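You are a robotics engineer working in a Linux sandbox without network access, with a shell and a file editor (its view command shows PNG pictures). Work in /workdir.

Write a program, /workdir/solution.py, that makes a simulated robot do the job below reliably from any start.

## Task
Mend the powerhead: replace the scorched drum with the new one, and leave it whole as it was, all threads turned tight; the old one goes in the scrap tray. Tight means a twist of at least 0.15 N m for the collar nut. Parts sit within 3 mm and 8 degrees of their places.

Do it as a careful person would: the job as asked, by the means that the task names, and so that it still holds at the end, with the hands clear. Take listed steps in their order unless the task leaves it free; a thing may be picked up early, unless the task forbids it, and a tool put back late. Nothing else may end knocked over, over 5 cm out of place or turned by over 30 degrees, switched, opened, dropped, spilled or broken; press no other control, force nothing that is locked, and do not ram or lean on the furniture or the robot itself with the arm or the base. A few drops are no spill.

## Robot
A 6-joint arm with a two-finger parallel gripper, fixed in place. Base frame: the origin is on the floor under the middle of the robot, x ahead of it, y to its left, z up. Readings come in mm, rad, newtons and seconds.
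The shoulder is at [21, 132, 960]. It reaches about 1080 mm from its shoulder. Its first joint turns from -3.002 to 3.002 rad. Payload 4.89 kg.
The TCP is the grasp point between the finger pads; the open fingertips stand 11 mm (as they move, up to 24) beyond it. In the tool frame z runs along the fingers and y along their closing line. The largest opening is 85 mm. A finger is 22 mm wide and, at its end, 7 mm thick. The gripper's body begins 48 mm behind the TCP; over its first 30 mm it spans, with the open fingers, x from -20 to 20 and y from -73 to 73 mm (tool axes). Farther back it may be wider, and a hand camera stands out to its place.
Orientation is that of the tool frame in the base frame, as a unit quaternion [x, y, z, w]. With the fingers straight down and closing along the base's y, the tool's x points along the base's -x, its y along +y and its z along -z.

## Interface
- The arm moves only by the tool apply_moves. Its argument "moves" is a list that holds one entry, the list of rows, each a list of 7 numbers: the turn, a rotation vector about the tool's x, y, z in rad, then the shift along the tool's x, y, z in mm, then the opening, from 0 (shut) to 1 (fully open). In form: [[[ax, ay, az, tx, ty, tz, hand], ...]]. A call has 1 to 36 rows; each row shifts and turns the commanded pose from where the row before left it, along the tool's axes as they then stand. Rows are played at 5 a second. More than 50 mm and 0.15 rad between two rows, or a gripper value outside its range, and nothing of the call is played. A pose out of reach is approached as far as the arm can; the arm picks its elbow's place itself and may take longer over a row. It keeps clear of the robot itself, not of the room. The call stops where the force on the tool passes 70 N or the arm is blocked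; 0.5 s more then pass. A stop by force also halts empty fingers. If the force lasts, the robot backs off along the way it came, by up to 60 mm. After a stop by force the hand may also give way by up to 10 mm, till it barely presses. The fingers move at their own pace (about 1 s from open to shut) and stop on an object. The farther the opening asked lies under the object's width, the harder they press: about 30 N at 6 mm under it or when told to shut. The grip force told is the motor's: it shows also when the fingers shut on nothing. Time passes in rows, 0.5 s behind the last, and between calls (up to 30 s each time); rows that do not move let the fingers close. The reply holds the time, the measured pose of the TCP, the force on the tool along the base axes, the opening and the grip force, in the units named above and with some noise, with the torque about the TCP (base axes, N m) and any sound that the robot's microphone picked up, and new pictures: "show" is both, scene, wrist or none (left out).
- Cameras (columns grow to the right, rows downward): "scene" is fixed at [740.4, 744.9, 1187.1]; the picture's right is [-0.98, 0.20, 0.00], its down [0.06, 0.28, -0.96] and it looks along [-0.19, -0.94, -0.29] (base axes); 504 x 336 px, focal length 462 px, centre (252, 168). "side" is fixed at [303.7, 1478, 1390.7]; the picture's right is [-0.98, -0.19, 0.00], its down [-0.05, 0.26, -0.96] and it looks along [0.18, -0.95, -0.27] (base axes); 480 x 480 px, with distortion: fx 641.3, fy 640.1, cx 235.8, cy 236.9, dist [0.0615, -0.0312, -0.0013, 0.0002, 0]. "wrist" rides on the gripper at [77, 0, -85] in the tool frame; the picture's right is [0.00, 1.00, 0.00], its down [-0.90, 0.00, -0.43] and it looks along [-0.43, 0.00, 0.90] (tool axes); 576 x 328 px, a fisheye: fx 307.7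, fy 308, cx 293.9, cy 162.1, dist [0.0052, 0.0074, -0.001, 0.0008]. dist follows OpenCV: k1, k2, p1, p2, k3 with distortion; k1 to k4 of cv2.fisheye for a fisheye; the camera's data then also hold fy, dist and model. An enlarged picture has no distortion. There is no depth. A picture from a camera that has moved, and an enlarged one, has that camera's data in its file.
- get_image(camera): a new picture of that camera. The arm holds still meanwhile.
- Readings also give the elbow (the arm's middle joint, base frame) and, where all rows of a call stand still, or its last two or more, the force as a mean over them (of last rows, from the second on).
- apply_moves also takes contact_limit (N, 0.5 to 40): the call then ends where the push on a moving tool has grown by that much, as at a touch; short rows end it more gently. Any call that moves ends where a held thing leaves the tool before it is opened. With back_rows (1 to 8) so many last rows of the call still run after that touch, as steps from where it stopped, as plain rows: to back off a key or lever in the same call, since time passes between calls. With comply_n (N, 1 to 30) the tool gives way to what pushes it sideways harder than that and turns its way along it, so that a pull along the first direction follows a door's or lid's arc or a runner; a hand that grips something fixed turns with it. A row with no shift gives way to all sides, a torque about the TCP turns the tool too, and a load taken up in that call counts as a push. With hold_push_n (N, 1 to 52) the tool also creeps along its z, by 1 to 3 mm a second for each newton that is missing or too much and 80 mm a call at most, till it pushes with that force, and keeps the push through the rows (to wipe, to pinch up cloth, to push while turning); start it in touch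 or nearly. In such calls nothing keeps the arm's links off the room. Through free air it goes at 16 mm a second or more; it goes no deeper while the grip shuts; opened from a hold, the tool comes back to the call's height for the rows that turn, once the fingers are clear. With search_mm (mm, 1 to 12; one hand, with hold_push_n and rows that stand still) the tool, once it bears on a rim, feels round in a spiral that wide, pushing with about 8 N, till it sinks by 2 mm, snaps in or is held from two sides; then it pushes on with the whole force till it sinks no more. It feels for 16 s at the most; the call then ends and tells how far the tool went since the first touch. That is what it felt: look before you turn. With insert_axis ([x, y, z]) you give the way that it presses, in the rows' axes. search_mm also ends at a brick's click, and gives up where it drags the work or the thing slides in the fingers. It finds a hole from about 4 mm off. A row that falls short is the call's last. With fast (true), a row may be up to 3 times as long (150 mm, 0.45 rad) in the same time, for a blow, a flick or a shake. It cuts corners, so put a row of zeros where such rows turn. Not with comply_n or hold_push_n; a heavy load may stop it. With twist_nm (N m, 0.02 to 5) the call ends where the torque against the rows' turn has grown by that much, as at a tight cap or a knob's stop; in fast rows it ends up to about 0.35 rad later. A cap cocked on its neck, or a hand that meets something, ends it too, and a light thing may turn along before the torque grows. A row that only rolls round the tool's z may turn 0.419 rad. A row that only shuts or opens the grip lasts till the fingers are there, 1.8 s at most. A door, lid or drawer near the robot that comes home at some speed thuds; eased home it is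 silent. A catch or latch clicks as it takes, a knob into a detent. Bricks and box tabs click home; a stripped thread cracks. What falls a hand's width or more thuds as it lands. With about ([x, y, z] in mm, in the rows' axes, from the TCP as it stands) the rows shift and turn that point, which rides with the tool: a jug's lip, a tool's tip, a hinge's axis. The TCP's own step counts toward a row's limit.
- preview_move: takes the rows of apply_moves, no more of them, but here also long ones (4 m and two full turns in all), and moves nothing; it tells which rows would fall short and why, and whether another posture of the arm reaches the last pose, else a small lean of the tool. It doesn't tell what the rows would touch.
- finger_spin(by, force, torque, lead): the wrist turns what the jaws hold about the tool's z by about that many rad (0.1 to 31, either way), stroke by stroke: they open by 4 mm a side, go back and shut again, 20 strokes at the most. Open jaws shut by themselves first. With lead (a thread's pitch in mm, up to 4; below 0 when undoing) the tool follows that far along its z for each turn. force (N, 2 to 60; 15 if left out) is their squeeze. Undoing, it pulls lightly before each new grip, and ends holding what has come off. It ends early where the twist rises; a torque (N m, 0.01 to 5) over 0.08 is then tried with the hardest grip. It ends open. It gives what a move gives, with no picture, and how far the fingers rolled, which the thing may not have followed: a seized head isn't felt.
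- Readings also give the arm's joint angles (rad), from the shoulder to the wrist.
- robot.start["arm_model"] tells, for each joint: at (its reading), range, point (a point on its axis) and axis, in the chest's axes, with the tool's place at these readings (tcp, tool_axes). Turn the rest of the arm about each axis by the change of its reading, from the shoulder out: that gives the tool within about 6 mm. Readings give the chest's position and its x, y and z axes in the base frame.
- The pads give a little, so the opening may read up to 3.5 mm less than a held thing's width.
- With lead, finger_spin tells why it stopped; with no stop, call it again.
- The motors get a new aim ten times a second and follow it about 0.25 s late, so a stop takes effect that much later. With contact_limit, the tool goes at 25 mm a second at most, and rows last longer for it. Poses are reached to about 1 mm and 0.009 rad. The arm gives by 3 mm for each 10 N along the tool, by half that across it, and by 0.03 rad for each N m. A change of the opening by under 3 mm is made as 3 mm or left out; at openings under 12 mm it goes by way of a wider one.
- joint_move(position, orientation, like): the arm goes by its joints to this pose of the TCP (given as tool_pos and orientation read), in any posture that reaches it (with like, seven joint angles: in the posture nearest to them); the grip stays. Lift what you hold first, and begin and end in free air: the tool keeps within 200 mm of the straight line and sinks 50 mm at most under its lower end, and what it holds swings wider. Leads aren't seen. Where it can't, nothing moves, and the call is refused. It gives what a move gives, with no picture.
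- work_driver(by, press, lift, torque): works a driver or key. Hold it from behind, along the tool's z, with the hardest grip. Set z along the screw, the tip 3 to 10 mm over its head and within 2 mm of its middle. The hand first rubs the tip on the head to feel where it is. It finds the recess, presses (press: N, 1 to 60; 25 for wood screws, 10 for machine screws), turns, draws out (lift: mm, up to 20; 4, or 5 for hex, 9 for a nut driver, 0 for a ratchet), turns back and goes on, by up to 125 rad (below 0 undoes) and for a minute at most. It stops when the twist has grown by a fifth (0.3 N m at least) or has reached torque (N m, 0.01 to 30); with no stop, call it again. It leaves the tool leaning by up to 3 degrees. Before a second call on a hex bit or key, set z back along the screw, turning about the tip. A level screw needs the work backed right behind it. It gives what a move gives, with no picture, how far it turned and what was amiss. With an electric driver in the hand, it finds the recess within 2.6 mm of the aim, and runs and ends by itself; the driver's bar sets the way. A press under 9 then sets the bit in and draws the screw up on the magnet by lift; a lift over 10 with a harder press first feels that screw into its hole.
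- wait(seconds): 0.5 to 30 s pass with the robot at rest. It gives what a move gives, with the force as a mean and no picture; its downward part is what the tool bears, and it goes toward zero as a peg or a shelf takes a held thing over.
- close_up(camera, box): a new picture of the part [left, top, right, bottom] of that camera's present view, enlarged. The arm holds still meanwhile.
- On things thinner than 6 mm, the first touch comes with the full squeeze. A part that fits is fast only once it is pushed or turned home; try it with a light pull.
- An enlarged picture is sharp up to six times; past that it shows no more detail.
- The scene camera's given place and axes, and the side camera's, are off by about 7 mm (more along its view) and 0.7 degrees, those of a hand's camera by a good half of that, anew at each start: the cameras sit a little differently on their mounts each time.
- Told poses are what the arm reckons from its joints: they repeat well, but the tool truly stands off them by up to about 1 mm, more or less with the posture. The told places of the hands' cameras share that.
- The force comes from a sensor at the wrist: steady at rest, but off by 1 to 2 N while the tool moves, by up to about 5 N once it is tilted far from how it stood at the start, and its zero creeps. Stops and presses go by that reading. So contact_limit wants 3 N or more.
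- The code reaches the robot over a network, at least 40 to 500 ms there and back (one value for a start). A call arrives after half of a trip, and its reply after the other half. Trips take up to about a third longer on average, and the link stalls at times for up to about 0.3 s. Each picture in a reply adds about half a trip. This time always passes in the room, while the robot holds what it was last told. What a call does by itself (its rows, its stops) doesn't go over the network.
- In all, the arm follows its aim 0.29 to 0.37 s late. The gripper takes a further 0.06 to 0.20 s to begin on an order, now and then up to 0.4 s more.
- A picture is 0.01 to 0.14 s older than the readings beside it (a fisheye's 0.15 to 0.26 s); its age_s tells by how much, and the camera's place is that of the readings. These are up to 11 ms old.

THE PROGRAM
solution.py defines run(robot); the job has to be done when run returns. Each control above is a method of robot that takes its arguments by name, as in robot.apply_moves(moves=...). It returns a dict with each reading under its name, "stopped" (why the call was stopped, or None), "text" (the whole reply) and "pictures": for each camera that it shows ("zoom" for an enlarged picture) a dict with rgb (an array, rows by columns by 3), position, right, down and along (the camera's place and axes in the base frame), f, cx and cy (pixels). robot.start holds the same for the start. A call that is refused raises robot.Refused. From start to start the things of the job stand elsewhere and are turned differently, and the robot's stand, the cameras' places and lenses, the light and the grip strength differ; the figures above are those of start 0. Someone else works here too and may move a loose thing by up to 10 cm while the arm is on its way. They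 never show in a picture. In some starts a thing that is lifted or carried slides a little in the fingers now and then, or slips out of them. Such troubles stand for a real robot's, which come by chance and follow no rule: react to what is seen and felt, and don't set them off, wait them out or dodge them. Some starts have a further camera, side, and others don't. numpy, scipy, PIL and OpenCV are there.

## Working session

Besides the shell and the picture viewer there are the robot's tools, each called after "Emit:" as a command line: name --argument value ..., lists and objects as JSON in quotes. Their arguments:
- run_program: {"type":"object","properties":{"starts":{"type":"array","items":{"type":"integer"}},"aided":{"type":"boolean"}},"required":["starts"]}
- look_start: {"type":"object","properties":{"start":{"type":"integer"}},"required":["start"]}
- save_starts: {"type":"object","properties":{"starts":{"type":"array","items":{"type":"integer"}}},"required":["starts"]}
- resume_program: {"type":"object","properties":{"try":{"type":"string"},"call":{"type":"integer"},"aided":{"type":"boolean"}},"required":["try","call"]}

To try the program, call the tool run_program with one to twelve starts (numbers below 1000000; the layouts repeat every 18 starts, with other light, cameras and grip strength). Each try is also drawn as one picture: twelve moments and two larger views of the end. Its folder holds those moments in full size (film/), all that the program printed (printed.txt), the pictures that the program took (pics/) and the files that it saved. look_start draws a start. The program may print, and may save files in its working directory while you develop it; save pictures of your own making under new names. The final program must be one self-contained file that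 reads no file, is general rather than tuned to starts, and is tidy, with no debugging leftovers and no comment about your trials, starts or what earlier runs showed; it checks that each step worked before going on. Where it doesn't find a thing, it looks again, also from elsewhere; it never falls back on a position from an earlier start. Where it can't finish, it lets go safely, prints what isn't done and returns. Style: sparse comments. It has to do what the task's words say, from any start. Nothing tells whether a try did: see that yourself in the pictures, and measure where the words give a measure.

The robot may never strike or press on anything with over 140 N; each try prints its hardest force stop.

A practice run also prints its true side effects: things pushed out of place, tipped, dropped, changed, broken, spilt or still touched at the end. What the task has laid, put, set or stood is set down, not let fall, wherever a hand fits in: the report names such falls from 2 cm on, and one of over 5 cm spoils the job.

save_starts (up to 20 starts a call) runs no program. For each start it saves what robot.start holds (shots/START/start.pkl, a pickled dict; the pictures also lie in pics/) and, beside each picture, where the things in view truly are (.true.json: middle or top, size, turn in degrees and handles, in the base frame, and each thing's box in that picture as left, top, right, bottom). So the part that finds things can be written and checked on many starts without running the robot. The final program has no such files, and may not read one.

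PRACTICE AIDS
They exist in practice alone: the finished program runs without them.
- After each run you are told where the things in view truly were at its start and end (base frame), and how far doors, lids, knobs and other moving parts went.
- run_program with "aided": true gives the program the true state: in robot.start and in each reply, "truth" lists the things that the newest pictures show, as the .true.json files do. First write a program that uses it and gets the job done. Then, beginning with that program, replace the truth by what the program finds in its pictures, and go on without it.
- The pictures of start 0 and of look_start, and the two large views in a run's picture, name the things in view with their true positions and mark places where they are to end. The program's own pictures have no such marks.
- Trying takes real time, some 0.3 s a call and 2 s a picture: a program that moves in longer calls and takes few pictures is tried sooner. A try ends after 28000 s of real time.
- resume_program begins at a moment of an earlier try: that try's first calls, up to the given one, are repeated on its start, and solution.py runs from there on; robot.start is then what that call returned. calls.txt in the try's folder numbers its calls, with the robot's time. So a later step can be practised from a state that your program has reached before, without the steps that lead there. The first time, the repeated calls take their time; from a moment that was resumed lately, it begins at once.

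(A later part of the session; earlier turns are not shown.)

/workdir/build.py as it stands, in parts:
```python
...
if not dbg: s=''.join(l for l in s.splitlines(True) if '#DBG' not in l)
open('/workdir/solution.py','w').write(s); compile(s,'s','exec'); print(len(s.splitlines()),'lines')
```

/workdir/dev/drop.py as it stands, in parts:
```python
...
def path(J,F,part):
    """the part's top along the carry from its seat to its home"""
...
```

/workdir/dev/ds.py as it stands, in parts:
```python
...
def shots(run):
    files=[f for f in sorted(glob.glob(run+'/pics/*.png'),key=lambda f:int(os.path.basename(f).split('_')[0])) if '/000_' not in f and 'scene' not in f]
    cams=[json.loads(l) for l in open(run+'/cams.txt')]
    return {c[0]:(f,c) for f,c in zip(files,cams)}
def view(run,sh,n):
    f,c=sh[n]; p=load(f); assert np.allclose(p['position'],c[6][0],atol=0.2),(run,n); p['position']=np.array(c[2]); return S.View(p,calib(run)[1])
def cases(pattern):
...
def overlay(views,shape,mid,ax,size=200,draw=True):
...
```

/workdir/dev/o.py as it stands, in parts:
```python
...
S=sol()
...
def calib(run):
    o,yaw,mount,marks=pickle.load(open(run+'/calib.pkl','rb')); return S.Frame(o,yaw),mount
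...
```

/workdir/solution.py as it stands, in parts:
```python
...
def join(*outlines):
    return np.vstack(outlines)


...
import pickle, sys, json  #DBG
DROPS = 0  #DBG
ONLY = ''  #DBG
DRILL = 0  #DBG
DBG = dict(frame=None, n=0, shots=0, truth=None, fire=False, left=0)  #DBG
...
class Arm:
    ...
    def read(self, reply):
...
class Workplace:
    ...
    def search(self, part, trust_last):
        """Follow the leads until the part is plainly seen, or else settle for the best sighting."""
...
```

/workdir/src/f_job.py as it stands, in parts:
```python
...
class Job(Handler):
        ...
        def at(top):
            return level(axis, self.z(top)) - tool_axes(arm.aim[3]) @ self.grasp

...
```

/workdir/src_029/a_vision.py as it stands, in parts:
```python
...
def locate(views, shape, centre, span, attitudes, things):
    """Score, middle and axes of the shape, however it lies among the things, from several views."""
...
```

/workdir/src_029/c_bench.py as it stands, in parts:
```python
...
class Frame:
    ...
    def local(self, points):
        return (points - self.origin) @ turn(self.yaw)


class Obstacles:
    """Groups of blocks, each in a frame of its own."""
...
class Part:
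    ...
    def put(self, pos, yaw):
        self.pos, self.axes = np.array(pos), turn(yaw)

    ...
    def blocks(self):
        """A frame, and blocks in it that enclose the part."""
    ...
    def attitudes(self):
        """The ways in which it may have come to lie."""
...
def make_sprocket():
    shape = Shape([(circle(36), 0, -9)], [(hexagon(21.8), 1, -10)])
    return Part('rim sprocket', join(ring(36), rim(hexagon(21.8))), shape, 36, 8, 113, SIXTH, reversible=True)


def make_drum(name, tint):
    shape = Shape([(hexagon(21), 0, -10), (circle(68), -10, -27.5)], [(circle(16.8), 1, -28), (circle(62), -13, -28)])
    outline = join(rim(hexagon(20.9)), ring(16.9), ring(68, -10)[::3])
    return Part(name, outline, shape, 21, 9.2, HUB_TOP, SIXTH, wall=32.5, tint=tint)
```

```bash
cd /workdir && awk '/===== take off the rim/,0' runs/033_start69/log.txt | cut -c1-210 | head -70; ls runs/033_start69/pics | tail -8; grep -c RETRY runs/033_start*/log.txt
```

```text
===== take off the rim sprocket
  [390] travel<spot n=17  p=[ -0.1  -0.5 163.3] d=[ 0.1  0.5 -0.3] yaw=135 f=[0.11 0.01 0.47] tz=0.01 w=55.7  
spot rim sprocket #37: [  0.3  -0.3 113. ] yaw=-135.1 s=0.69 T[ -0.   -0.8 108.7] y-135 t0 z[824.0, 833.0]
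  [392] grip<take n=2  p=[ -0.2  -0.6 141.8] d=[0.5 0.3 0.2] yaw=135 f=[-0.2  0.   0.7] tz=0.01 w=47.7  
  [394] grip<take n=4 [5.0] p=[ -0.   -0.7 127.9] d=[0.3 0.4 0.7] yaw=135 f=[-0.2  0.1  0.2] tz=0.02 w=47.7  
  [395] settle<grip n=1  p=[ -0.1  -0.6 128.2] d=[ 0.4  0.3 -0.4] yaw=135 f=[-0.3  0.   0.4] tz=0.02 w=47.7  
  [397] fingers<shut_on n=2  p=[  0.6  -0.9 128.6] d=[-0.3  0.6 -0.8] yaw=135 f=[-0.36  0.05  0.72] tz=0.02 w=36.0  
hold [-0.57  0.38 15.64] 36.0
gripped rim sprocket #38: [  0.5  -0.7 113. ] yaw=-135.3 s=0.56 T[  0.7  -0.1 108.7] y-135 t0 z[824.0, 833.0]
hold [-0.23  0.1  15.64] 36.0
  [399] lift_out<pick n=6 [12.0] p=[  0.3  -1.  155.6] d=[ 0.   0.7 -0.5] yaw=135 f=[-0.3  0.1 -0.2] tz=0.0 w=36.0  
  [401] travel<touch_down n=19  p=[ 85.    2.9 180.7] d=[ 192.8    6.2 -134. ] yaw=135 f=[-0.3 -0.4  0.4] tz=0.01 w=0.0 stopped in row 5: the held thing left the tool;  
RETRY rim sprocket a part slipped out of the fingers [ 85.    2.9 180.7]
  [403] travel<views_of n=7  p=[ 20.   52.5 208.1] d=[-0.2  0.6  0.1] yaw=135 f=[-0.04 -0.21  0.59] tz=0.02 w=85.1  
  [406] travel<views_of n=8  p=[149.8  52.8 208.2] d=[0.  0.3 0. ] yaw=135 f=[-0.37 -0.13  0.69] tz=0.02 w=85.1  
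  [409] travel<views_of n=8  p=[  9.6  88.5 208.2] d=[ 0.2 -0.4  0. ] yaw=135 f=[-0.12  0.18  0.34] tz=0.01 w=85.1  
inspect rim sprocket 41 at [ 84.8   3.1 115.2] s=0.46 c=0.42 [ 86.2 -23.2 141.8] tilt 100 T[ 30.3  22.6 102.7] y-171 t57 z[799.0, 846.0]
  [415] travel<views_of n=6  p=[ 20.9  26.8 235.1] d=[ 0.3  0.  -0.3] yaw=135 f=[-0.71  0.05  0.09] tz=0.01 w=85.1  
  [418] travel<views_of n=7  p=[ 86.  -53.  234.2] d=[ 0.2 -0.2  0.6] yaw=135 f=[-0.59  0.41  0.23] tz=0.01 w=85.1  
  [421] travel<views_of n=7  p=[151.8  26.8 234.7] d=[-0.6  0.   0.1] yaw=135 f=[-0.22 -0.51  0.57] tz=0.01 w=85.1  
inspect rim sprocket 44 at [ 86.2 -23.2 141.8] s=0.40 c=0.20 [ 94.4 -34.  121.3] tilt 83 T[ 30.3  22.6 102.7] y-171 t57 z[799.0, 846.0]
  [427] travel<look_from n=8  p=[ 29.8 -40.1 240.9] d=[ 0.2  0.1 -0.9] yaw=135 f=[-0.31  0.05  0.32] tz=0.02 w=85.1  
changes 45 (30, -40, 240) [[30.0, 100.0], [-15.0, 66.0], [341.0, 16.0]] [0.59 0.29 0.22] T[ 30.3  22.6 102.7] y-171 t57 z[799.0, 846.0]
  [430] travel<views_of n=8  p=[-34.3  82.4 192. ] d=[-0.3  0.7  0.3] yaw=135 f=[ 0.07 -0.2   0.46] tz=0.02 w=85.1  
  [433] travel<views_of n=7  p=[ 30.8   3.3 192.4] d=[-0.4 -0.2 -0.1] yaw=135 f=[-0.38 -0.05  0.53] tz=0.0 w=85.1  
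  [435] travel<views_of n=7  p=[ 96.   83.2 191.8] d=[-0.6 -0.1  0.5] yaw=135 f=[-0.17 -0.32  0.85] tz=0.02 w=85.1  
inspect rim sprocket 48 at [30.4 33.1 99.3] s=0.33 c=0.80 [ -6.   40.  109.7] tilt 76 T[ 30.3  22.6 102.7] y-171 t57 z[799.0, 846.0]
  [442] travel<views_of n=9  p=[-71.2  90.4 202.8] d=[ 0.2 -0.4 -0.1] yaw=135 f=[-0.02  0.34  0.52] tz=0.01 w=85.1  
  [445] travel<views_of n=7  p=[ -5.6   9.7 202.6] d=[-0.4  0.3  0.1] yaw=135 f=[-1.   -0.25  0.27] tz=0.01 w=85.1  
  [448] travel<views_of n=7  p=[ 58.7  90.5 202.9] d=[ 0.3 -0.5 -0.2] yaw=135 f=[-0.13 -0.42  0.36] tz=0.01 w=85.1  
inspect rim sprocket 51 at [ -6.   40.  109.7] s=0.43 c=0.81 [ 18.8  39.2 119.7] tilt 79 T[ 30.3  22.6 102.7] y-171 t57 z[799.0, 846.0]
  [454] travel<views_of n=7  p=[-46.7  89.  212.6] d=[0.5 0.2 0.1] yaw=135 f=[-0.49  0.24  0.51] tz=0.01 w=85.1  
  [457] travel<views_of n=7  p=[ 19.3   9.3 212.3] d=[-0.5 -0.1  0.4] yaw=135 f=[-0.77 -0.05  0.42] tz=0.01 w=85.1  
  [459] travel<views_of n=7  p=[ 83.9  89.4 212.8] d=[-0.1 -0.2 -0.1] yaw=135 f=[-0.26 -0.51  0.3 ] tz=0.0 w=85.1  
inspect rim sprocket 54 at [ 18.8  39.2 119.7] s=0.39 c=0.92 [27.2 59.2 95. ] tilt 59 T[ 30.3  22.6 102.7] y-171 t57 z[799.0, 846.0]
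  [466] travel<views_of n=8  p=[-37.8 109.7 187.6] d=[ 0.  -0.5  0.4] yaw=135 f=[-0.33 -0.08  0.27] tz=0.01 w=85.1  
  [469] travel<views_of n=7  p=[ 27.2  28.8 187.5] d=[0.  0.4 0.5] yaw=134 f=[-0.64  0.31  0.41] tz=0.01 w=85.1  
  [471] travel<views_of n=7  p=[ 92.5 109.5 188.3] d=[-0.3 -0.3 -0.3] yaw=134 f=[-0.31 -0.21  0.5 ] tz=0.02 w=85.1  
inspect rim sprocket 57 at [27.2 59.2 95. ] s=0.60 c=0.48 [ 58.2  49.1 121.1] tilt 84 T[ 30.3  22.6 102.7] y-171 t57 z[799.0, 846.0]
  [478] travel<views_of n=7  p=[ -6.8  98.3 214.2] d=[ 0.   0.8 -0.1] yaw=135 f=[-0.47  0.19  0.34] tz=0.02 w=85.1  
  [480] travel<views_of n=7  p=[ 58.8  19.2 214.2] d=[-0.6 -0.1 -0.1] yaw=135 f=[-0.46  0.13  0.21] tz=0.02 w=85.1  
  [483] travel<views_of n=7  p=[123.8  98.8 213.7] d=[-0.6  0.3  0.4] yaw=134 f=[-0.35 -0.33  0.73] tz=0.02 w=85.1  
inspect rim sprocket 60 at [ 58.2  49.1 121.1] s=0.27 c=0.69 [ 38.8  76.4 102.2] tilt 57 T[ 30.3  22.6 102.7] y-171 t57 z[799.0, 846.0]
  [490] travel<views_of n=9  p=[-61.2  39.6 227.7] d=[-0.3 -0.1 -0.2] yaw=135 f=[-0.27  0.39  0.28] tz=0.02 w=85.1  
  [492] travel<views_of n=7  p=[  3.9 -40.8 227.7] d=[-0.4  0.3 -0.2] yaw=135 f=[-0.67 -0.17  0.24] tz=0.03 w=85.1  
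  [495] travel<views_of n=7  p=[ 68.6  39.6 227.3] d=[-0.1 -0.1  0.2] yaw=135 f=[-0.63 -0.37  0.43] tz=0.01 w=85.1  
inspect rim sprocket 63 at [  3.5 -10.5 134.5] s=0.30 c=0.00 [  1.9 -51.1 114.2] tilt 77 T[ 30.3  22.6 102.7] y-171 t57 z[799.0, 846.0]
  [501] travel<views_of n=9  p=[254.9  56.2 115.6] d=[-0.1  0.1 -0.2] yaw=135 f=[-0.82 -0.38  0.24] tz=0.01 w=85.1  
  [504] travel<views_of n=7  p=[319.9 -23.7 115.3] d=[-0.1  0.   0.1] yaw=135 f=[-0.64 -0.25  0.52] tz=0.0 w=85.1  
  [506] travel<views_of n=7  p=[385.2  56.4 115.1] d=[-0.4 -0.1  0.3] yaw=135 f=[-0.02 -0.2   0.43] tz=0.02 w=85.1  
inspect rim sprocket 66 at [319.8   6.3  22.4] s=-0.04 c=0.00 [289.5 -13.1  27.5] tilt 95 T[ 30.3  22.6 102.7] y-171 t57 z[799.0, 846.0]
  [514] travel<look_from n=10  p=[180.1 -39.7 240.1] d=[-0.1 -0.3 -0.1] yaw=135 f=[-0.37  0.37  0.76] tz=0.01 w=85.1  
changes 67 (180, -40, 240) [[-28.0, 97.0], [342.0, 22.0], [-88.0, 56.0]] [0.83 0.46 0.18] T[ 30.3  22.6 102.7] y-171 t57 z[799.0, 846.0]
  [517] travel<look_from n=9  p=[120.8 120.  299.3] d=[-0.8  0.   0.7] yaw=134 f=[-0.17  0.12  0.79] tz=0.01 w=85.1  
changes 68 (120, 120, 300) [[-0.0, 30.0]] [0.44] T[ 30.3  22.6 102.7] y-171 t57 z[799.0, 846.0]
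  [520] travel<look_from n=8  p=[-19.3 120.9 299.9] d=[-0.7 -0.9  0.1] yaw=135 f=[-0.02  0.08  0.65] tz=0.01 w=85.1  
changes 69 (-20, 120, 300) [[40.0, 29.0]] [0.31] T[ 30.3  22.6 102.7] y-171 t57 z[799.0, 846.0]
  [523] travel<look_from n=9  p=[-119.8  -39.5  240.1] d=[-0.2 -0.5 -0.1] yaw=135 f=[-0.31  0.11  0.31] tz=0.02 w=85.1  
changes 70 (-120, -40, 240) [[93.0, 112.0], [64.0, 64.0]] [0.68 0.38] T[ 30.3  22.6 102.7] y-171 t57 z[799.0, 846.0]
rescue rim sprocket slant -60 w 36 cost -1.1 [ 18.8  44.4 134.7] [134.78  13.41  13.31  -0.  ]
  [528] travel<rescue n=9  p=[ 18.9  59.4 177.2] d=[-0.1 -0.5  0.1] yaw=135 f=[-0.77 -0.24 -0.15] tz=0.0 w=44.0  
  [531] rescue<take n=11 [5.0] p=[ 18.7  45.1 138.1] d=[ 0.1  0.2 -0.6] yaw=135 f=[-1.1 -0.3 -0.1] tz=-0.03 w=44.0  
  [532] rescue<take n=3 [4.0] p=[ 18.5  44.6 134.7] d=[ 0.3 -0.2  0. ] yaw=135 f=[-0.9 -0.8  0.3] tz=-0.03 w=44.0  
  [534] rescue<take n=3 [3.0] p=[ 18.4  44.4 133.8] d=[ 0.4  0.  -0.6] yaw=135 f=[-0.9 -0.7  0.2] tz=-0.04 w=44.0  
  [536] fingers<shut_on n=2  p=[ 18.4  44.4 134.2] d=[ 0.4  0.  -1. ] yaw=135 f=[-0.95 -0.67  0.7 ] tz=-0.01 w=0.0  
RESCUE FAILED the rim sprocket was missed 0.0
  [538] fingers<withdraw n=2  p=[ 18.7  44.4 133. ] d=[0.1 0.  0.2] yaw=135 f=[-0.99 -0.59  0.22] tz=-0.04 w=47.7  
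  [539] withdraw<rescue n=3  p=[ 19.1  54.  160.1] d=[-0.3 -0.5 -0.4] yaw=135 f=[-1.12 -0.12  0.08] tz=-0.04 w=47.7  
  [542] travel<views_of n=7  p=[-46.   89.  187.7] d=[-0.2  0.2 -0.5] yaw=135 f=[-0.1  -0.39  0.97] tz=0.0 w=85.1  
  [544] travel<views_of n=7  p=[ 18.5   9.3 187. ] d=[ 0.3 -0.1  0.2] yaw=135 f=[-0.9  0.2  0.4] tz=0.02 w=85.1  
297_zoom.json
297_zoom.png
299_zoom.json
299_zoom.png
301_zoom.json
301_zoom.png
302_scene.json
302_scene.png
runs/033_start66/log.txt:0
runs/033_start67/log.txt:0
runs/033_start68/log.txt:2
runs/033_start69/log.txt:2
runs/033_start70/log.txt:1
runs/033_start71/log.txt:1
runs/033_start72/log.txt:2
runs/033_start73/log.txt:1
runs/033_start74/log.txt:0
runs/033_start75/log.txt:0
runs/033_start76/log.txt:0
runs/033_start77/log.txt:0
```

```bash
cd /workdir && awk '/===== take off the rim/,0' runs/033_start69/log.txt | cut -c1-210 | tail -n +70 | grep -v "^  \["; cat dev/mont.py; ls runs/033_start69/pics | tail -32 | grep png | tr '\n' ' '
```

```text
inspect rim sprocket 73 at [18.8 39.2 94.2] s=0.73 c=0.85 [33.1 23.9 99.6] tilt 48 T[ 33.1  22.7 100.7] y-176 t49 z[801.0, 841.0]
inspect rim sprocket 76 at [33.1 23.9 99.6] s=0.68 c=0.86 [33.  23.9 99.6] tilt 48 T[ 33.1  22.7 100.7] y-176 t49 z[801.0, 841.0]
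no grip rim sprocket
nudge [ 33.   23.9 139.7] [ 42.2  10.9 139.7] [-15.27   0.    -0.     0.  ] [-0.3 -0.7  3.3]
inspect rim sprocket 79 at [37.6 17.4 94.2] s=0.85 c=0.93 [37.3 20.4 99.3] tilt 43 T[ 37.4  19.9 100.7] y-179 t44 z[801.0, 840.0]
no grip rim sprocket
STOP the rim sprocket lies where the fingers cannot get at it
import sys, cv2, numpy as np
def mont(files,out,cols=3,scale=1.0,label=True):
    ims=[cv2.imread(f) for f in files]
    h=max(i.shape[0] for i in ims); w=max(i.shape[1] for i in ims)
    T=[]
    for f,i in zip(files,ims):
        t=np.zeros((h,w,3),np.uint8); t[:i.shape[0],:i.shape[1]]=i
        if scale!=1: t=cv2.resize(t,None,fx=scale,fy=scale,interpolation=cv2.INTER_CUBIC if scale>1 else cv2.INTER_AREA)
        if label: cv2.putText(t,'/'.join(f.split('/')[-3::2])[-30:],(3,12),0,0.4,(0,255,255),1)
        T.append(t)
    while len(T)%cols: T.append(T[0]*0)
    cv2.imwrite(out,np.vstack([np.hstack(T[i:i+cols]) for i in range(0,len(T),cols)]))
if __name__=='__main__':
    mont(sys.argv[4:],sys.argv[1],int(sys.argv[2]),float(sys.argv[3]))
257_zoom.png 259_zoom.png 261_wrist.png 263_wrist.png 266_wrist.png 268_wrist.png 277_zoom.png 279_zoom.png 281_zoom.png 284_zoom.png 286_zoom.png 288_zoom.png 297_zoom.png 299_zoom.png 301_zoom.png 302_scene.png 
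```

```bash
cd /workdir && P=runs/033_start69/pics; python3 dev/mont.py /tmp/m.png 3 1 $P/277_zoom.png $P/279_zoom.png $P/281_zoom.png $P/297_zoom.png $P/299_zoom.png $P/301_zoom.png; python3 -c "
import cv2;print(cv2.imread('/tmp/m.png').shape)"
```

```text
(1152, 1728, 3)
```

View /tmp/m.png

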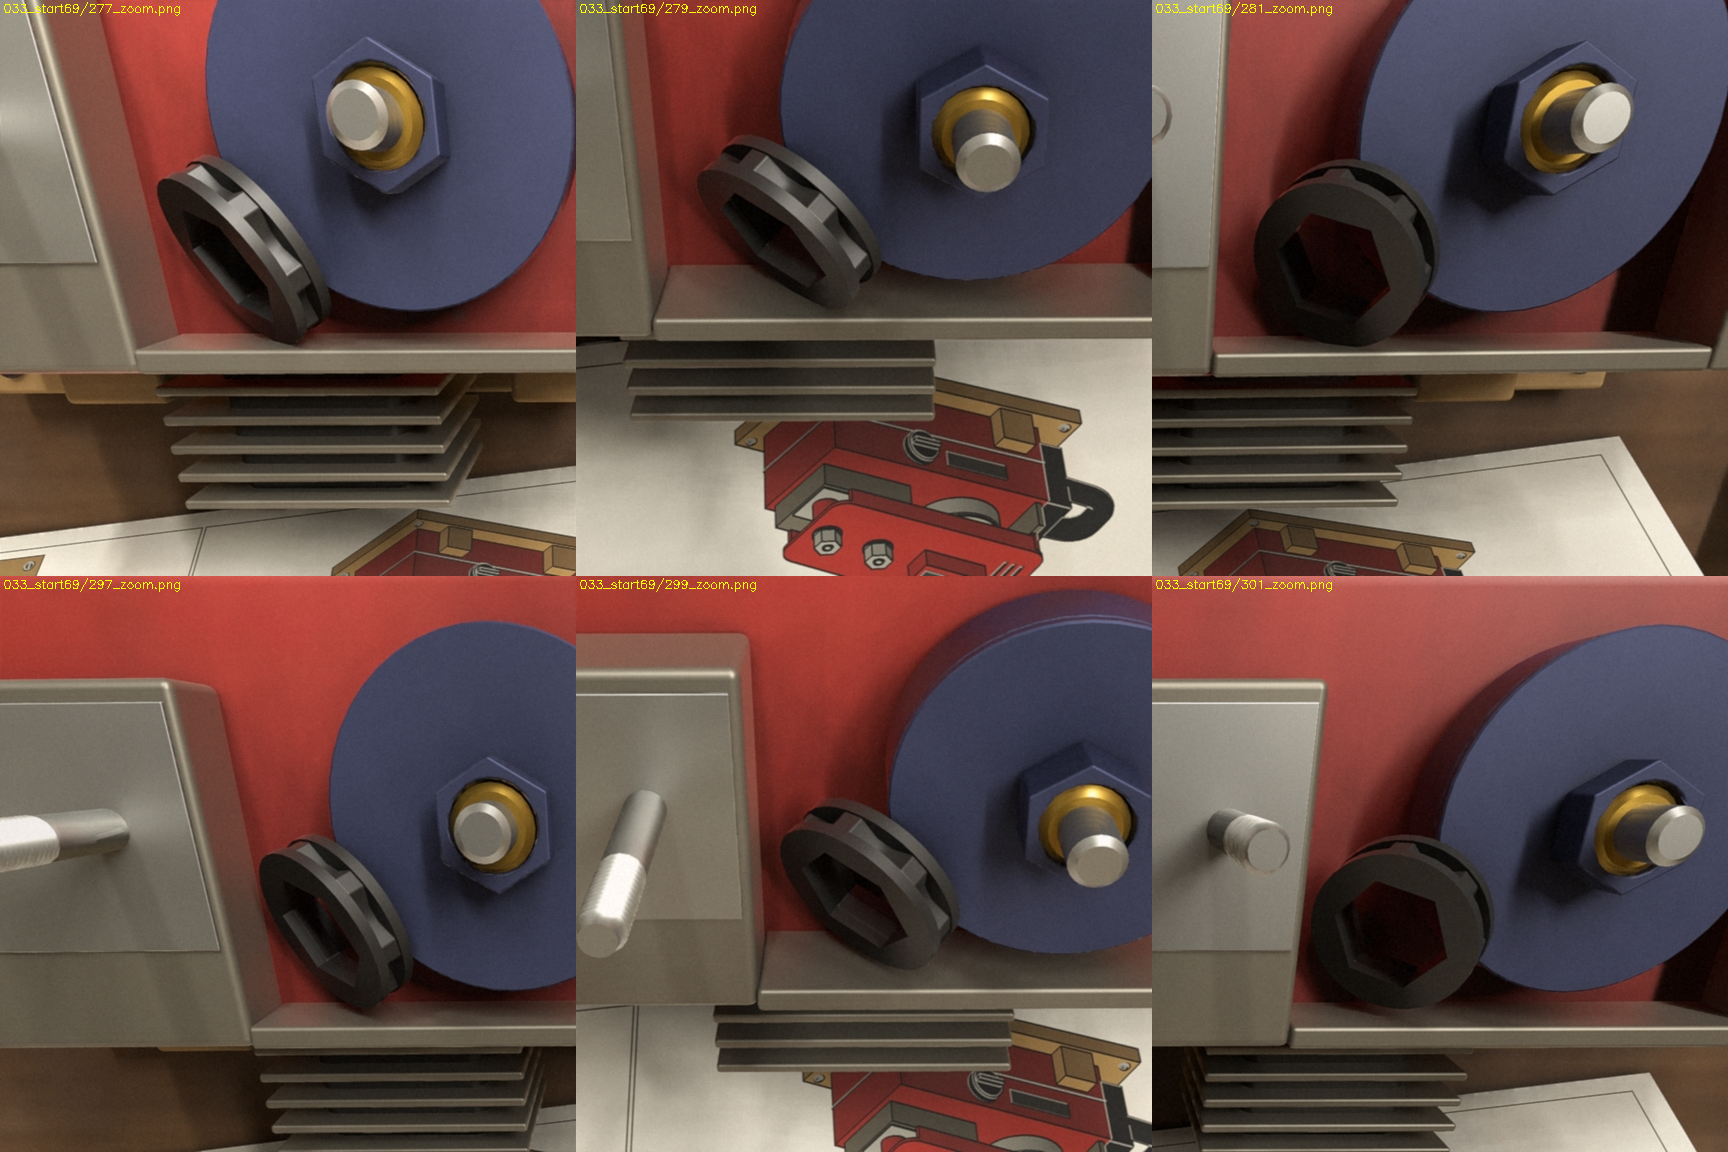

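```bash
cd /workdir && cat > dev/slips.py <<'E'
import glob,re,sys
n=0
for f in sorted(glob.glob('/workdir/runs/0*_start*/log.txt')):
    L=open(f).read().splitlines()
    src=open(f.replace('log.txt','solution.py')).read()
    natural='DROPS = 0' in src and 'DRILL = 0' in src or 'DROPS' not in src
    n+=natural
    step=''
    for i,l in enumerate(L):
        if l.startswith('====='): step=l[6:]
        if 'stopped in row' in l and 'the held thing left' in l:
            m=re.search(r'\] (\S+) n=(\d+).*?p=\[(.*?)\].*?stopped in row (\d+)',l)
            T=next((re.search(r'T\[.*',x).group(0) for x in L[i:i+60] if x.startswith('inspect') and 'T[' in x),'')
            print(f.split('/')[3],'N' if natural else 'd',step[:28].ljust(28),m[1][:22].ljust(22),f'{m[4]}/{m[2]}'.ljust(6),' '.join(m[3].split()).ljust(20),T[:42])
print(n)
E
python3 dev/slips.py
```

```text
011_start3 N                              move<travel<set_down   6/8    294.39 -31.7 909.7   
011_start4 N                              move<travel<lower_onto 4/5    280.12 6.15 882.3    
011_start5 N                              move<travel<set_down   16/16  543.05 30.2 933.7    
011_start5 N                              move<travel<find_tray  5/9    -148.57 20.74 935.1  
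011_start8 N                              move<shift<lift_to     8/9    27.51 0.34 914.9     
020_start12 d fit the new drum             travel<bring_over      8/16   -116.7 -18.2 158.1   T[-244.9  -57.6   14.6] y72 t180 z[720.0, 
020_start15 d tighten the inner collar nut travel<bring_over      8/21   256.7 15.7 68.4      T[332.5  23.3  16.5] y165 t0 z[730.0, 743.
020_start16 d take off the cup washer      travel<set_down        13/21  222.9 7.9 95.1       T[200.4   8.3  12.9] y-139 t0 z[730.0, 736
020_start4 d put the scorched drum in the travel<step            7/15   -118.4 42.3 149.9    T[ 58.4 107.9  14.9] y-2 t168 z[712.0, 759
020_start5 d tighten the inner collar nut travel<bring_over      13/24  226.5 16.9 118.9     T[252.9  20.7  21. ] y166 t26 z[728.0, 754
020_start7 d tighten the outer collar nut travel<bring_over      9/19   249.7 -13.8 83.      T[ 76.6  -0.1 139.4] y-60 t0 z[852.0, 865.
020_start9 d undo the inner collar nut    travel<set_down        14/21  295.3 18.3 58.       T[260.2   9.2  16.1] y-164 t0 z[730.0, 743
021_start3 d fit the new drum             travel<bring_over      10/15  -52.3 -23.7 181.9    T[-297.6  -37.1   14.2] y101 t0 z[720.0, 7
022_start4 d undo the inner collar nut    travel<touch_down      5/21   155.9 6.3 184.5      T[108.9   2.7 139. ] y167 t0 z[852.0, 865.
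023_start2 d drill collar nut 0           travel<touch_down      7/13   340.5 1.3 49.8       T[ 76.9   0.4 138.7] y-135 t0 z[852.0, 865
023_start2 d drill rim sprocket 1         travel<touch_down      3/3    276.5 7.5 46.9       T[277.1   9.5  13.7] y-136 t0 z[730.0, 739
023_start8 d drill cup washer 0           travel<touch_down      15/15  336.1 13.3 45.8      T[333.   12.8  12.6] y150 t0 z[730.0, 736.
023_start9 d drill collar nut 0           roll_to<pick           7/8    76.6 0.3 177.8       T[ 77.    0.2 146.1] y-95 t0 z[860.0, 873.
026_start13 d drill collar nut 0           travel<touch_down      7/7    335.9 -40.2 50.4     T[331.9 -38.7  15.9] y-135 t0 z[730.0, 743
026_start13 d drill cup washer 0           travel<touch_down      7/20   197.5 17. 143.1      T[175.6 -52.1  10.9] y52 t147 z[719.0, 742
026_start13 d drill cup washer 0           fingers<shut_on        1/2    183.5 -54.7 33.8     T[188.4 -86.1   2.9] y-3 t180 z[720.0, 726
026_start3 d drill collar nut 1           travel<touch_down      5/32   200.2 -13.9 62.      T[180.2 -41.   11.1] y42 t101 z[713.0, 748
026_start3 d drill retaining collar 1     travel<touch_down      5/17   230.7 8.4 59.2       T[204.8   6.4  15.1] y-29 t0 z[730.0, 741.
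028_start16 d drill collar nut 0           roll_to<pick           5/8    76.7 0.3 177.        T[ 76.8   0.6 146. ] y-67 t0 z[860.0, 873.
028_start16 d drill clutch cover 1         lift_out<pick          10/69  421.8 119.1 101.3    T[441.4 118.9  20. ] y-135 t0 z[720.0, 760
028_start16 d drill clutch cover 2         lift_out<pick          4/4    538. 25.4 70.2       T[556.9  28.   20. ] y-137 t0 z[720.0, 760
028_start16 d drill clutch cover 2         lift_out<pick          11/69  422.7 120.7 105.1    T[440.7 119.6  20. ] y-137 t0 z[720.0, 760
028_start16 d drill clutch cover 2         lift_out<pick          14/69  422.3 119.6 299.9    T[440.7 119.6  20. ] y-137 t0 z[720.0, 760
028_start4 d drill collar nut 1           travel<touch_down      5/20   259.9 -25.3 60.1     T[252.4 -26.4  15.8] y154 t0 z[730.0, 743.
029_start23 d undo the inner collar nut    travel<touch_down      8/18   207.3 -20.7 147.7    T[208.5 -35.2  21. ] y-135 t101 z[723.0, 7
029_start23 d undo the inner collar nut    travel<touch_down      33/34  298.2 -0.1 47.1      T[274.8   0.4  16. ] y113 t0 z[730.0, 743.
029_start23 d take off the rim sprocket    travel<touch_down      15/19  244.1 6.8 75.3       T[219.7   5.8  22. ] y-131 t0 z[738.0, 747
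029_start23 d fit the rim sprocket         travel<bring_over      8/19   192.4 5.1 167.2      T[182.2   6.4  10. ] y-134 t17 z[720.0, 73
029_start23 d tighten the outer collar nut travel<bring_over      9/19   249. -12.8 78.8      T[ 76.1   0.3 139. ] y-121 t0 z[852.0, 865
029_start26 d undo the inner collar nut    travel<touch_down      6/18   185.7 -17.8 175.2    T[180.  -23.4   6.2] y-112 t0 z[720.0, 733
029_start32 d tighten the outer collar nut travel<bring_over      8/19   255.5 -12.3 70.9     T[ 76.9  -0.1 138.4] y-49 t0 z[852.0, 865.
031_start46 d put the scorched drum in the travel<step            9/9    -226.2 88.3 112.8    T[-219.7   86.3   18. ] y-84 t0 z[724.0, 7
032_start58 N take off the cover           travel<touch_down      8/28   188.2 7. 216.8       T[ 116.3 -167.8 -700. ] y-154 t0 z[0.0, 40
032_start59 N fit the cover                travel<bring_over      5/27   443.9 22.5 80.9      T[536.2  25.   20.6] y-137 t0 z[720.0, 760
032_start59 N tighten the inner collar nut travel<bring_over      5/18   260.8 -30.3 64.2     T[311.3 -37.3  16.6] y169 t0 z[730.0, 743.
032_start61 N undo the outer collar nut    travel<touch_down      12/19  296.8 -16. 57.6      T[ 77.3  -0.1 138.8] y-135 t0 z[852.0, 865
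032_start61 N fit the new drum             travel<bring_over      6/16   -133.8 -45.9 125.6   T[-179.6  -60.8   13.8] y106 t0 z[720.0, 7
032_start63 N fit the rim sprocket         travel<bring_over      11/19  119.6 4.5 180.8      T[182.7   4.9  10.8] y49 t156 z[719.0, 743
033_start68 N tighten the inner collar nut roll_to<step           7/8    76.8 0.2 183.2       T[ 76.7   0.2 146.5] y-130 t0 z[860.0, 873
033_start68 N tighten the outer collar nut travel<bring_over      16/19  139.6 -1.4 184.1     T[ 76.7   0.2 139.5] y13 t0 z[852.0, 865.0
033_start69 N take off the retaining colla travel<touch_down      12/20  217.4 9. 119.8       T[184.5   9.2   4.7] y-64 t0 z[720.0, 731.
033_start69 N take off the rim sprocket    travel<touch_down      5/19   85. 2.9 180.7        T[ 30.3  22.6 102.7] y-171 t57 z[799.0, 84
033_start71 N tighten the inner collar nut roll_to<step           8/8    76.6 0.1 185.1       T[ 77.5   0.5 146.1] y-110 t0 z[860.0, 873
033_start72 N take off the cover           lift_out<pick          9/9    27.1 -0. 196.7       T[ 45.5  -1.3 125.2] y-134 t0 z[826.0, 866
033_start72 N take off the cover           travel<touch_down      10/10  536.8 25. 73.9       T[554.   25.5  19.2] y-133 t0 z[720.0, 760
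033_start73 N undo the inner collar nut    roll_to<pick           6/8    77.1 -0. 177.3       T[ 77.2  -0.5 146. ] y-87 t0 z[860.0, 873.
37
```

```bash
cd /workdir && cat src/z_crev.txt; cat dev/ds.py; echo ------; cat dev/t10.py; echo ------; cat dev/t9.py; for s in 37 40 43 46 49 52; do echo == $s; cat runs/031_start$s/printed.txt | cut -c1-200 | head -5; done
```

```text
def run(robot):
    """practice: let collar and washer fall beside the drum, and recover"""
    job = Job(robot)
    DBG['job'] = job; plan_drops(robot)
    job.get_ready()
    rng, arm = DBG['rng'], job.arm
    for part in (job.nuts[1], job.nuts[0], job.cover):
        job.take_off(part)
    for part, rounds in zip((job.collar, job.washer), DRILL):
        try:
            for k in range(rounds):
                angle = rng.choice([0.7, 0.55, 0.3, 0., -0.4, 0.7, 2.4]) + rng.uniform(-0.1, 0.1)
                note('===== crevice', part.name, round(angle, 2))
                job.again(part, lambda: job.pick(part))
                place = job.frame.at(*(heading([angle])[0, :2] * rng.uniform(43, 48)), 122)
                job.travel(job.resting_tcp(place, tool_axes(job.front)), job.front)
                job.carried().lost = True
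                job.withdraw(part.width)
                job.again(part, lambda: job.park(part))
                note('RECOVERED')
        except Trouble as trouble:
            note('STOP', trouble)
            if job.held: job.withdraw(job.arm.width)
            part.lost = False
    job.stand_clear()
"""dataset of inspections: views, place, truth"""
import sys,re; sys.path.insert(0,'/workdir/dev')
from o import *
np.set_printoptions(suppress=True,precision=1,linewidth=200)
MK={'collar nut':S.make_nut,'clutch cover':S.make_cover,'retaining collar':S.make_collar,'cup washer':S.make_washer,'rim sprocket':S.make_sprocket,'scorched drum':lambda:S.make_drum('scorched drum',S.SCORCHED),'new drum':lambda:S.make_drum('new drum',S.STEEL)}
def shots(run):
    files=[f for f in sorted(glob.glob(run+'/pics/*.png'),key=lambda f:int(os.path.basename(f).split('_')[0])) if '/000_' not in f and 'scene' not in f]
    cams=[json.loads(l) for l in open(run+'/cams.txt')]
    return {c[0]:(f,c) for f,c in zip(files,cams)}
def view(run,sh,n):
    f,c=sh[n]; p=load(f); assert np.allclose(p['position'],c[6][0],atol=0.2),(run,n); p['position']=np.array(c[2]); return S.View(p,calib(run)[1])
def cases(pattern):
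    out=[]
    for run in sorted(glob.glob(pattern)):
        if not os.path.exists(run+'/calib.pkl'): continue
        sh=shots(run); F,_=calib(run); board=tray=None
        for l in open(run+'/log.txt'):
            m=re.match(r'(board|tray).* #\d+: \[(.*?)\] yaw=(\S+) s=(\S+)',l)
            if m and float(m[4])>0.3:
                p=np.array(m[2].split(),float); fr=(F.at(p[0],p[1],0),np.radians(float(m[3])))
                if m[1]=='board': board=fr
                else: tray=fr
            m=re.match(r'inspect (.*) (\d+) at \[(.*?)\]',l)
            if m:
                n=int(m[2]); place=np.array(m[3].split(),float)
                T=[t for k in (n,n-1,n-2) for t in sh[k][1][3] or [] if t['name']==m[1] and 'centre' in t]
                T=min(T,key=lambda t:np.linalg.norm(F.local(np.array(t['centre']))-place)) if T else None
                out.append(dict(run=run,n=n,name=m[1],place=place,board=board,tray=tray,true=None if T is None else (F.local(np.array(T['centre'])),T['tilt'])))
    return out
def things(c):
    F,_=calib(c['run']); g=[(F,S.POWERHEAD_BLOCKS)]
    for k,b in (('board',S.BOARD_BLOCKS),('tray',S.TRAY_BLOCKS)):
        if c[k]: g.append((S.Frame(*c[k]),b))
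    return S.Obstacles(g)
def overlay(views,shape,mid,ax,size=200,draw=True):
    ims=[]
    for v in views:
        im=v.pic['rgb'][...,::-1].copy()
        pts=shape.showing(ax,v.pos-mid)[0]
        q=v.pixel(pts+mid); c=q.mean(0); h=max(np.abs(q-c).max()*1.5,20); k=size/2/h
        im=cv2.warpAffine(im,np.array([[k,0,size/2-k*(c[0]-.5)],[0,k,size/2-k*(c[1]-.5)]]),(size,size),flags=cv2.INTER_CUBIC)
        if draw:
            for p in (q-c)*k+size/2:
                if 0<=p[0]<size and 0<=p[1]<size: im[int(p[1]),int(p[0])]=(0,0,255)
        ims.append(im)
    return np.hstack(ims)
------
import sys; sys.path.insert(0,'/workdir/dev')
from cov import *
st=pickle.load(open('shots/16/start.pkl','rb'))
class R: start=st; Refused=Exception
J=S.Job(R); F=J.frame=S.Frame(np.array([654.48,-384.67,719.94]),np.radians(225.1))
J.board=S.Frame(F.at(280,-16),F.yaw); J.tray=S.Frame(F.at(-225,88),F.yaw); J.leaflet=S.Frame(F.at(69,130),np.radians(207.9))
J.new_drum.put(F.at(-293,-70,27.5),0); J.cover.put(F.at(555,25,40),F.yaw)
for p,h in ((J.sprocket,(277,7,19)),(J.collar,(335,11,21)),(J.nuts[0],(335,-41,23)),(J.washer,(405,35,5.5)),(J.nuts[1],(405,-25,13))): p.put(F.at(*h),F.yaw)
part=J.old_drum; J.adopt(part,F.at(-254,94,17.7),np.diag([1.,-1,-1]))
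g=J.best_grip(part,[]); print(g.slant,g.cost)
J.arm.pos,J.arm.axes,J.arm.width=g.tcp,g.axes,66.8; J.hold(part)
from collections import Counter
C=Counter(); hr=J.has_room
def h(things,tcp,axes,w,gap=.6):
    r=hr(things,tcp,axes,w,gap); C[(tuple(F.local(tcp)[:2].round(-2)),round(w,1),bool(r))]+=1; return r
J.has_room=h
try: pl,pose=J.clear_place(part,*S.righting(part,g.slant)); print(F.local(pl),np.degrees(pose[3:]))
except S.Trouble as e: print(e)
print({(*map(int,k[0]),*map(float,k[1:])):v for k,v in C.items()})
------
import sys; sys.path.insert(0,'/workdir/dev')
from cov import *
def test(a):
    start,name,u,v,tilt=a
    J,F=job(start); J.frame.yaw=S.nearest(F.yaw,np.pi*1.25); part=stage(J,F,name); th=J.obstacles(part); p=F.at(u,v); p[2]=th.floors(p[None])[0]
    ax=S.Rot.from_rotvec([np.radians(tilt),0,0]).as_matrix(); mid=p-[0,0,part.shape.turned(ax)[:,2].min()]
    J.adopt(part,mid,ax); t=time.time(); g=J.best_grip(part,[]); out=f'{a} '
    if g:
        tl,lean=S.righting(part,g.slant); out+=f'slant {np.degrees(g.slant):.0f} cost {g.cost:.1f} -> {np.degrees([tl,lean])}'
        J.arm.pos,J.arm.axes,J.arm.width=g.tcp,g.axes,g.width; J.hold(part)
        try: pl,pose=J.clear_place(part,tl,lean); out+=f' at {F.local(pl)} {np.degrees(pose[3:])}'
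        except S.Trouble as e: out+=str(e)
    else:
        try: tt,sh=J.best_drag(part,[]); tcp,ax=tt.tcp,tt.axes; out+=f'drag {F.local(tcp)} {sh@S.turn(F.yaw)} lean {np.degrees(np.arccos(-ax[2,2])):.0f}'
        except S.Trouble as e: out+=str(e)
    return out+f' {time.time()-t:.0f}s'
if __name__=='__main__':
    with Pool(2) as p:
        for r in p.imap(test,eval(sys.argv[1])): print(r,flush=True)
== 37
Done: the new drum is fitted, both nuts are tight, and the scorched drum is in the tray.
== 40
Done: the new drum is fitted, both nuts are tight, and the scorched drum is in the tray.
== 43
Done: the new drum is fitted, both nuts are tight, and the scorched drum is in the tray.
== 46
Done: the new drum is fitted, both nuts are tight, and the scorched drum is in the tray.
== 49
Done: the new drum is fitted, both nuts are tight, and the scorched drum is in the tray.
== 52
Stopped: there is no room to set the scorched drum down. Not done: put the scorched drum in the tray; fit the new drum; fit the rim sprocket; fit the cup washer; push on the retaining collar; fit the 
```

```bash
cd /workdir && cat > dev/t11.py <<'E'
import sys; sys.path.insert(0,'/workdir/dev')
from ds import *
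import time
C=[c for c in cases('runs/033_start69') if c['name']=='rim sprocket']
run=C[0]['run']; sh=shots(run); F,_=calib(run)
part=S.make_sprocket(); drum=S.make_drum('d',S.SCORCHED); drum.put(F.at(0,0,114),F.yaw)
rows=[]
for c in C:
    if c['n'] not in (41,48,51,54,57,73): continue
    th=S.Obstacles([(F,S.POWERHEAD_BLOCKS),drum.blocks()])
    V=[view(run,sh,c['n']-k) for k in (2,1,0)]; t=time.time()
    s,mid,ax=S.locate(V,part.shape,F.at(*c['place']),30+part.shape.size/4,part.attitudes(),th)
    s2,mid2,ax2=S.locate(V,part.shape,F.at(*c['true'][0]),4,part.attitudes(),th)
    print(c['n'],c['place'],c['true'],'->',round(s,2),F.local(mid),round(np.degrees(np.arccos(ax[2,2]))),'| near truth',round(s2,2),F.local(mid2),round(np.degrees(np.arccos(ax2[2,2]))),round(time.time()-t))
    rows.append(np.hstack([overlay(V,part.shape,mid,ax),overlay(V,part.shape,mid2,ax2)]))
cv2.imwrite('/tmp/m.png',np.vstack(rows))
E
python3 dev/t11.py
```

```text
41 [ 84.8   3.1 115.2] (array([ 30.3,  22.6, 102.7]), 57) -> 0.39 [ 96.5 -30.  119.8] 89 | near truth 0.02 [ 36.2  23.3 109.9] 79 6
48 [30.4 33.1 99.3] (array([ 30.3,  22.6, 102.7]), 57) -> 0.32 [ -8.9  39.4 111.7] 76 | near truth 0.65 [ 30.3  23.6 100.8] 57 5
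51 [ -6.   40.  109.7] (array([ 30.3,  22.6, 102.7]), 57) -> 0.42 [ 18.6  39.3 119.6] 79 | near truth 0.58 [ 30.2  23.5 100.7] 58 6
54 [ 18.8  39.2 119.7] (array([ 30.3,  22.6, 102.7]), 57) -> 0.37 [28.3 59.1 95. ] 59 | near truth 0.56 [ 30.1  23.4 101.4] 57 5
57 [27.2 59.2 95. ] (array([ 30.3,  22.6, 102.7]), 57) -> 0.52 [ 57.4  49.1 121.4] 96 | near truth 0.71 [ 30.2  23.5 100.9] 57 5
73 [18.8 39.2 94.2] (array([ 33.1,  22.7, 100.7]), 49) -> 0.73 [33.1 23.9 99.6] 48 | near truth 0.69 [33.1 23.9 99.6] 48 5
```

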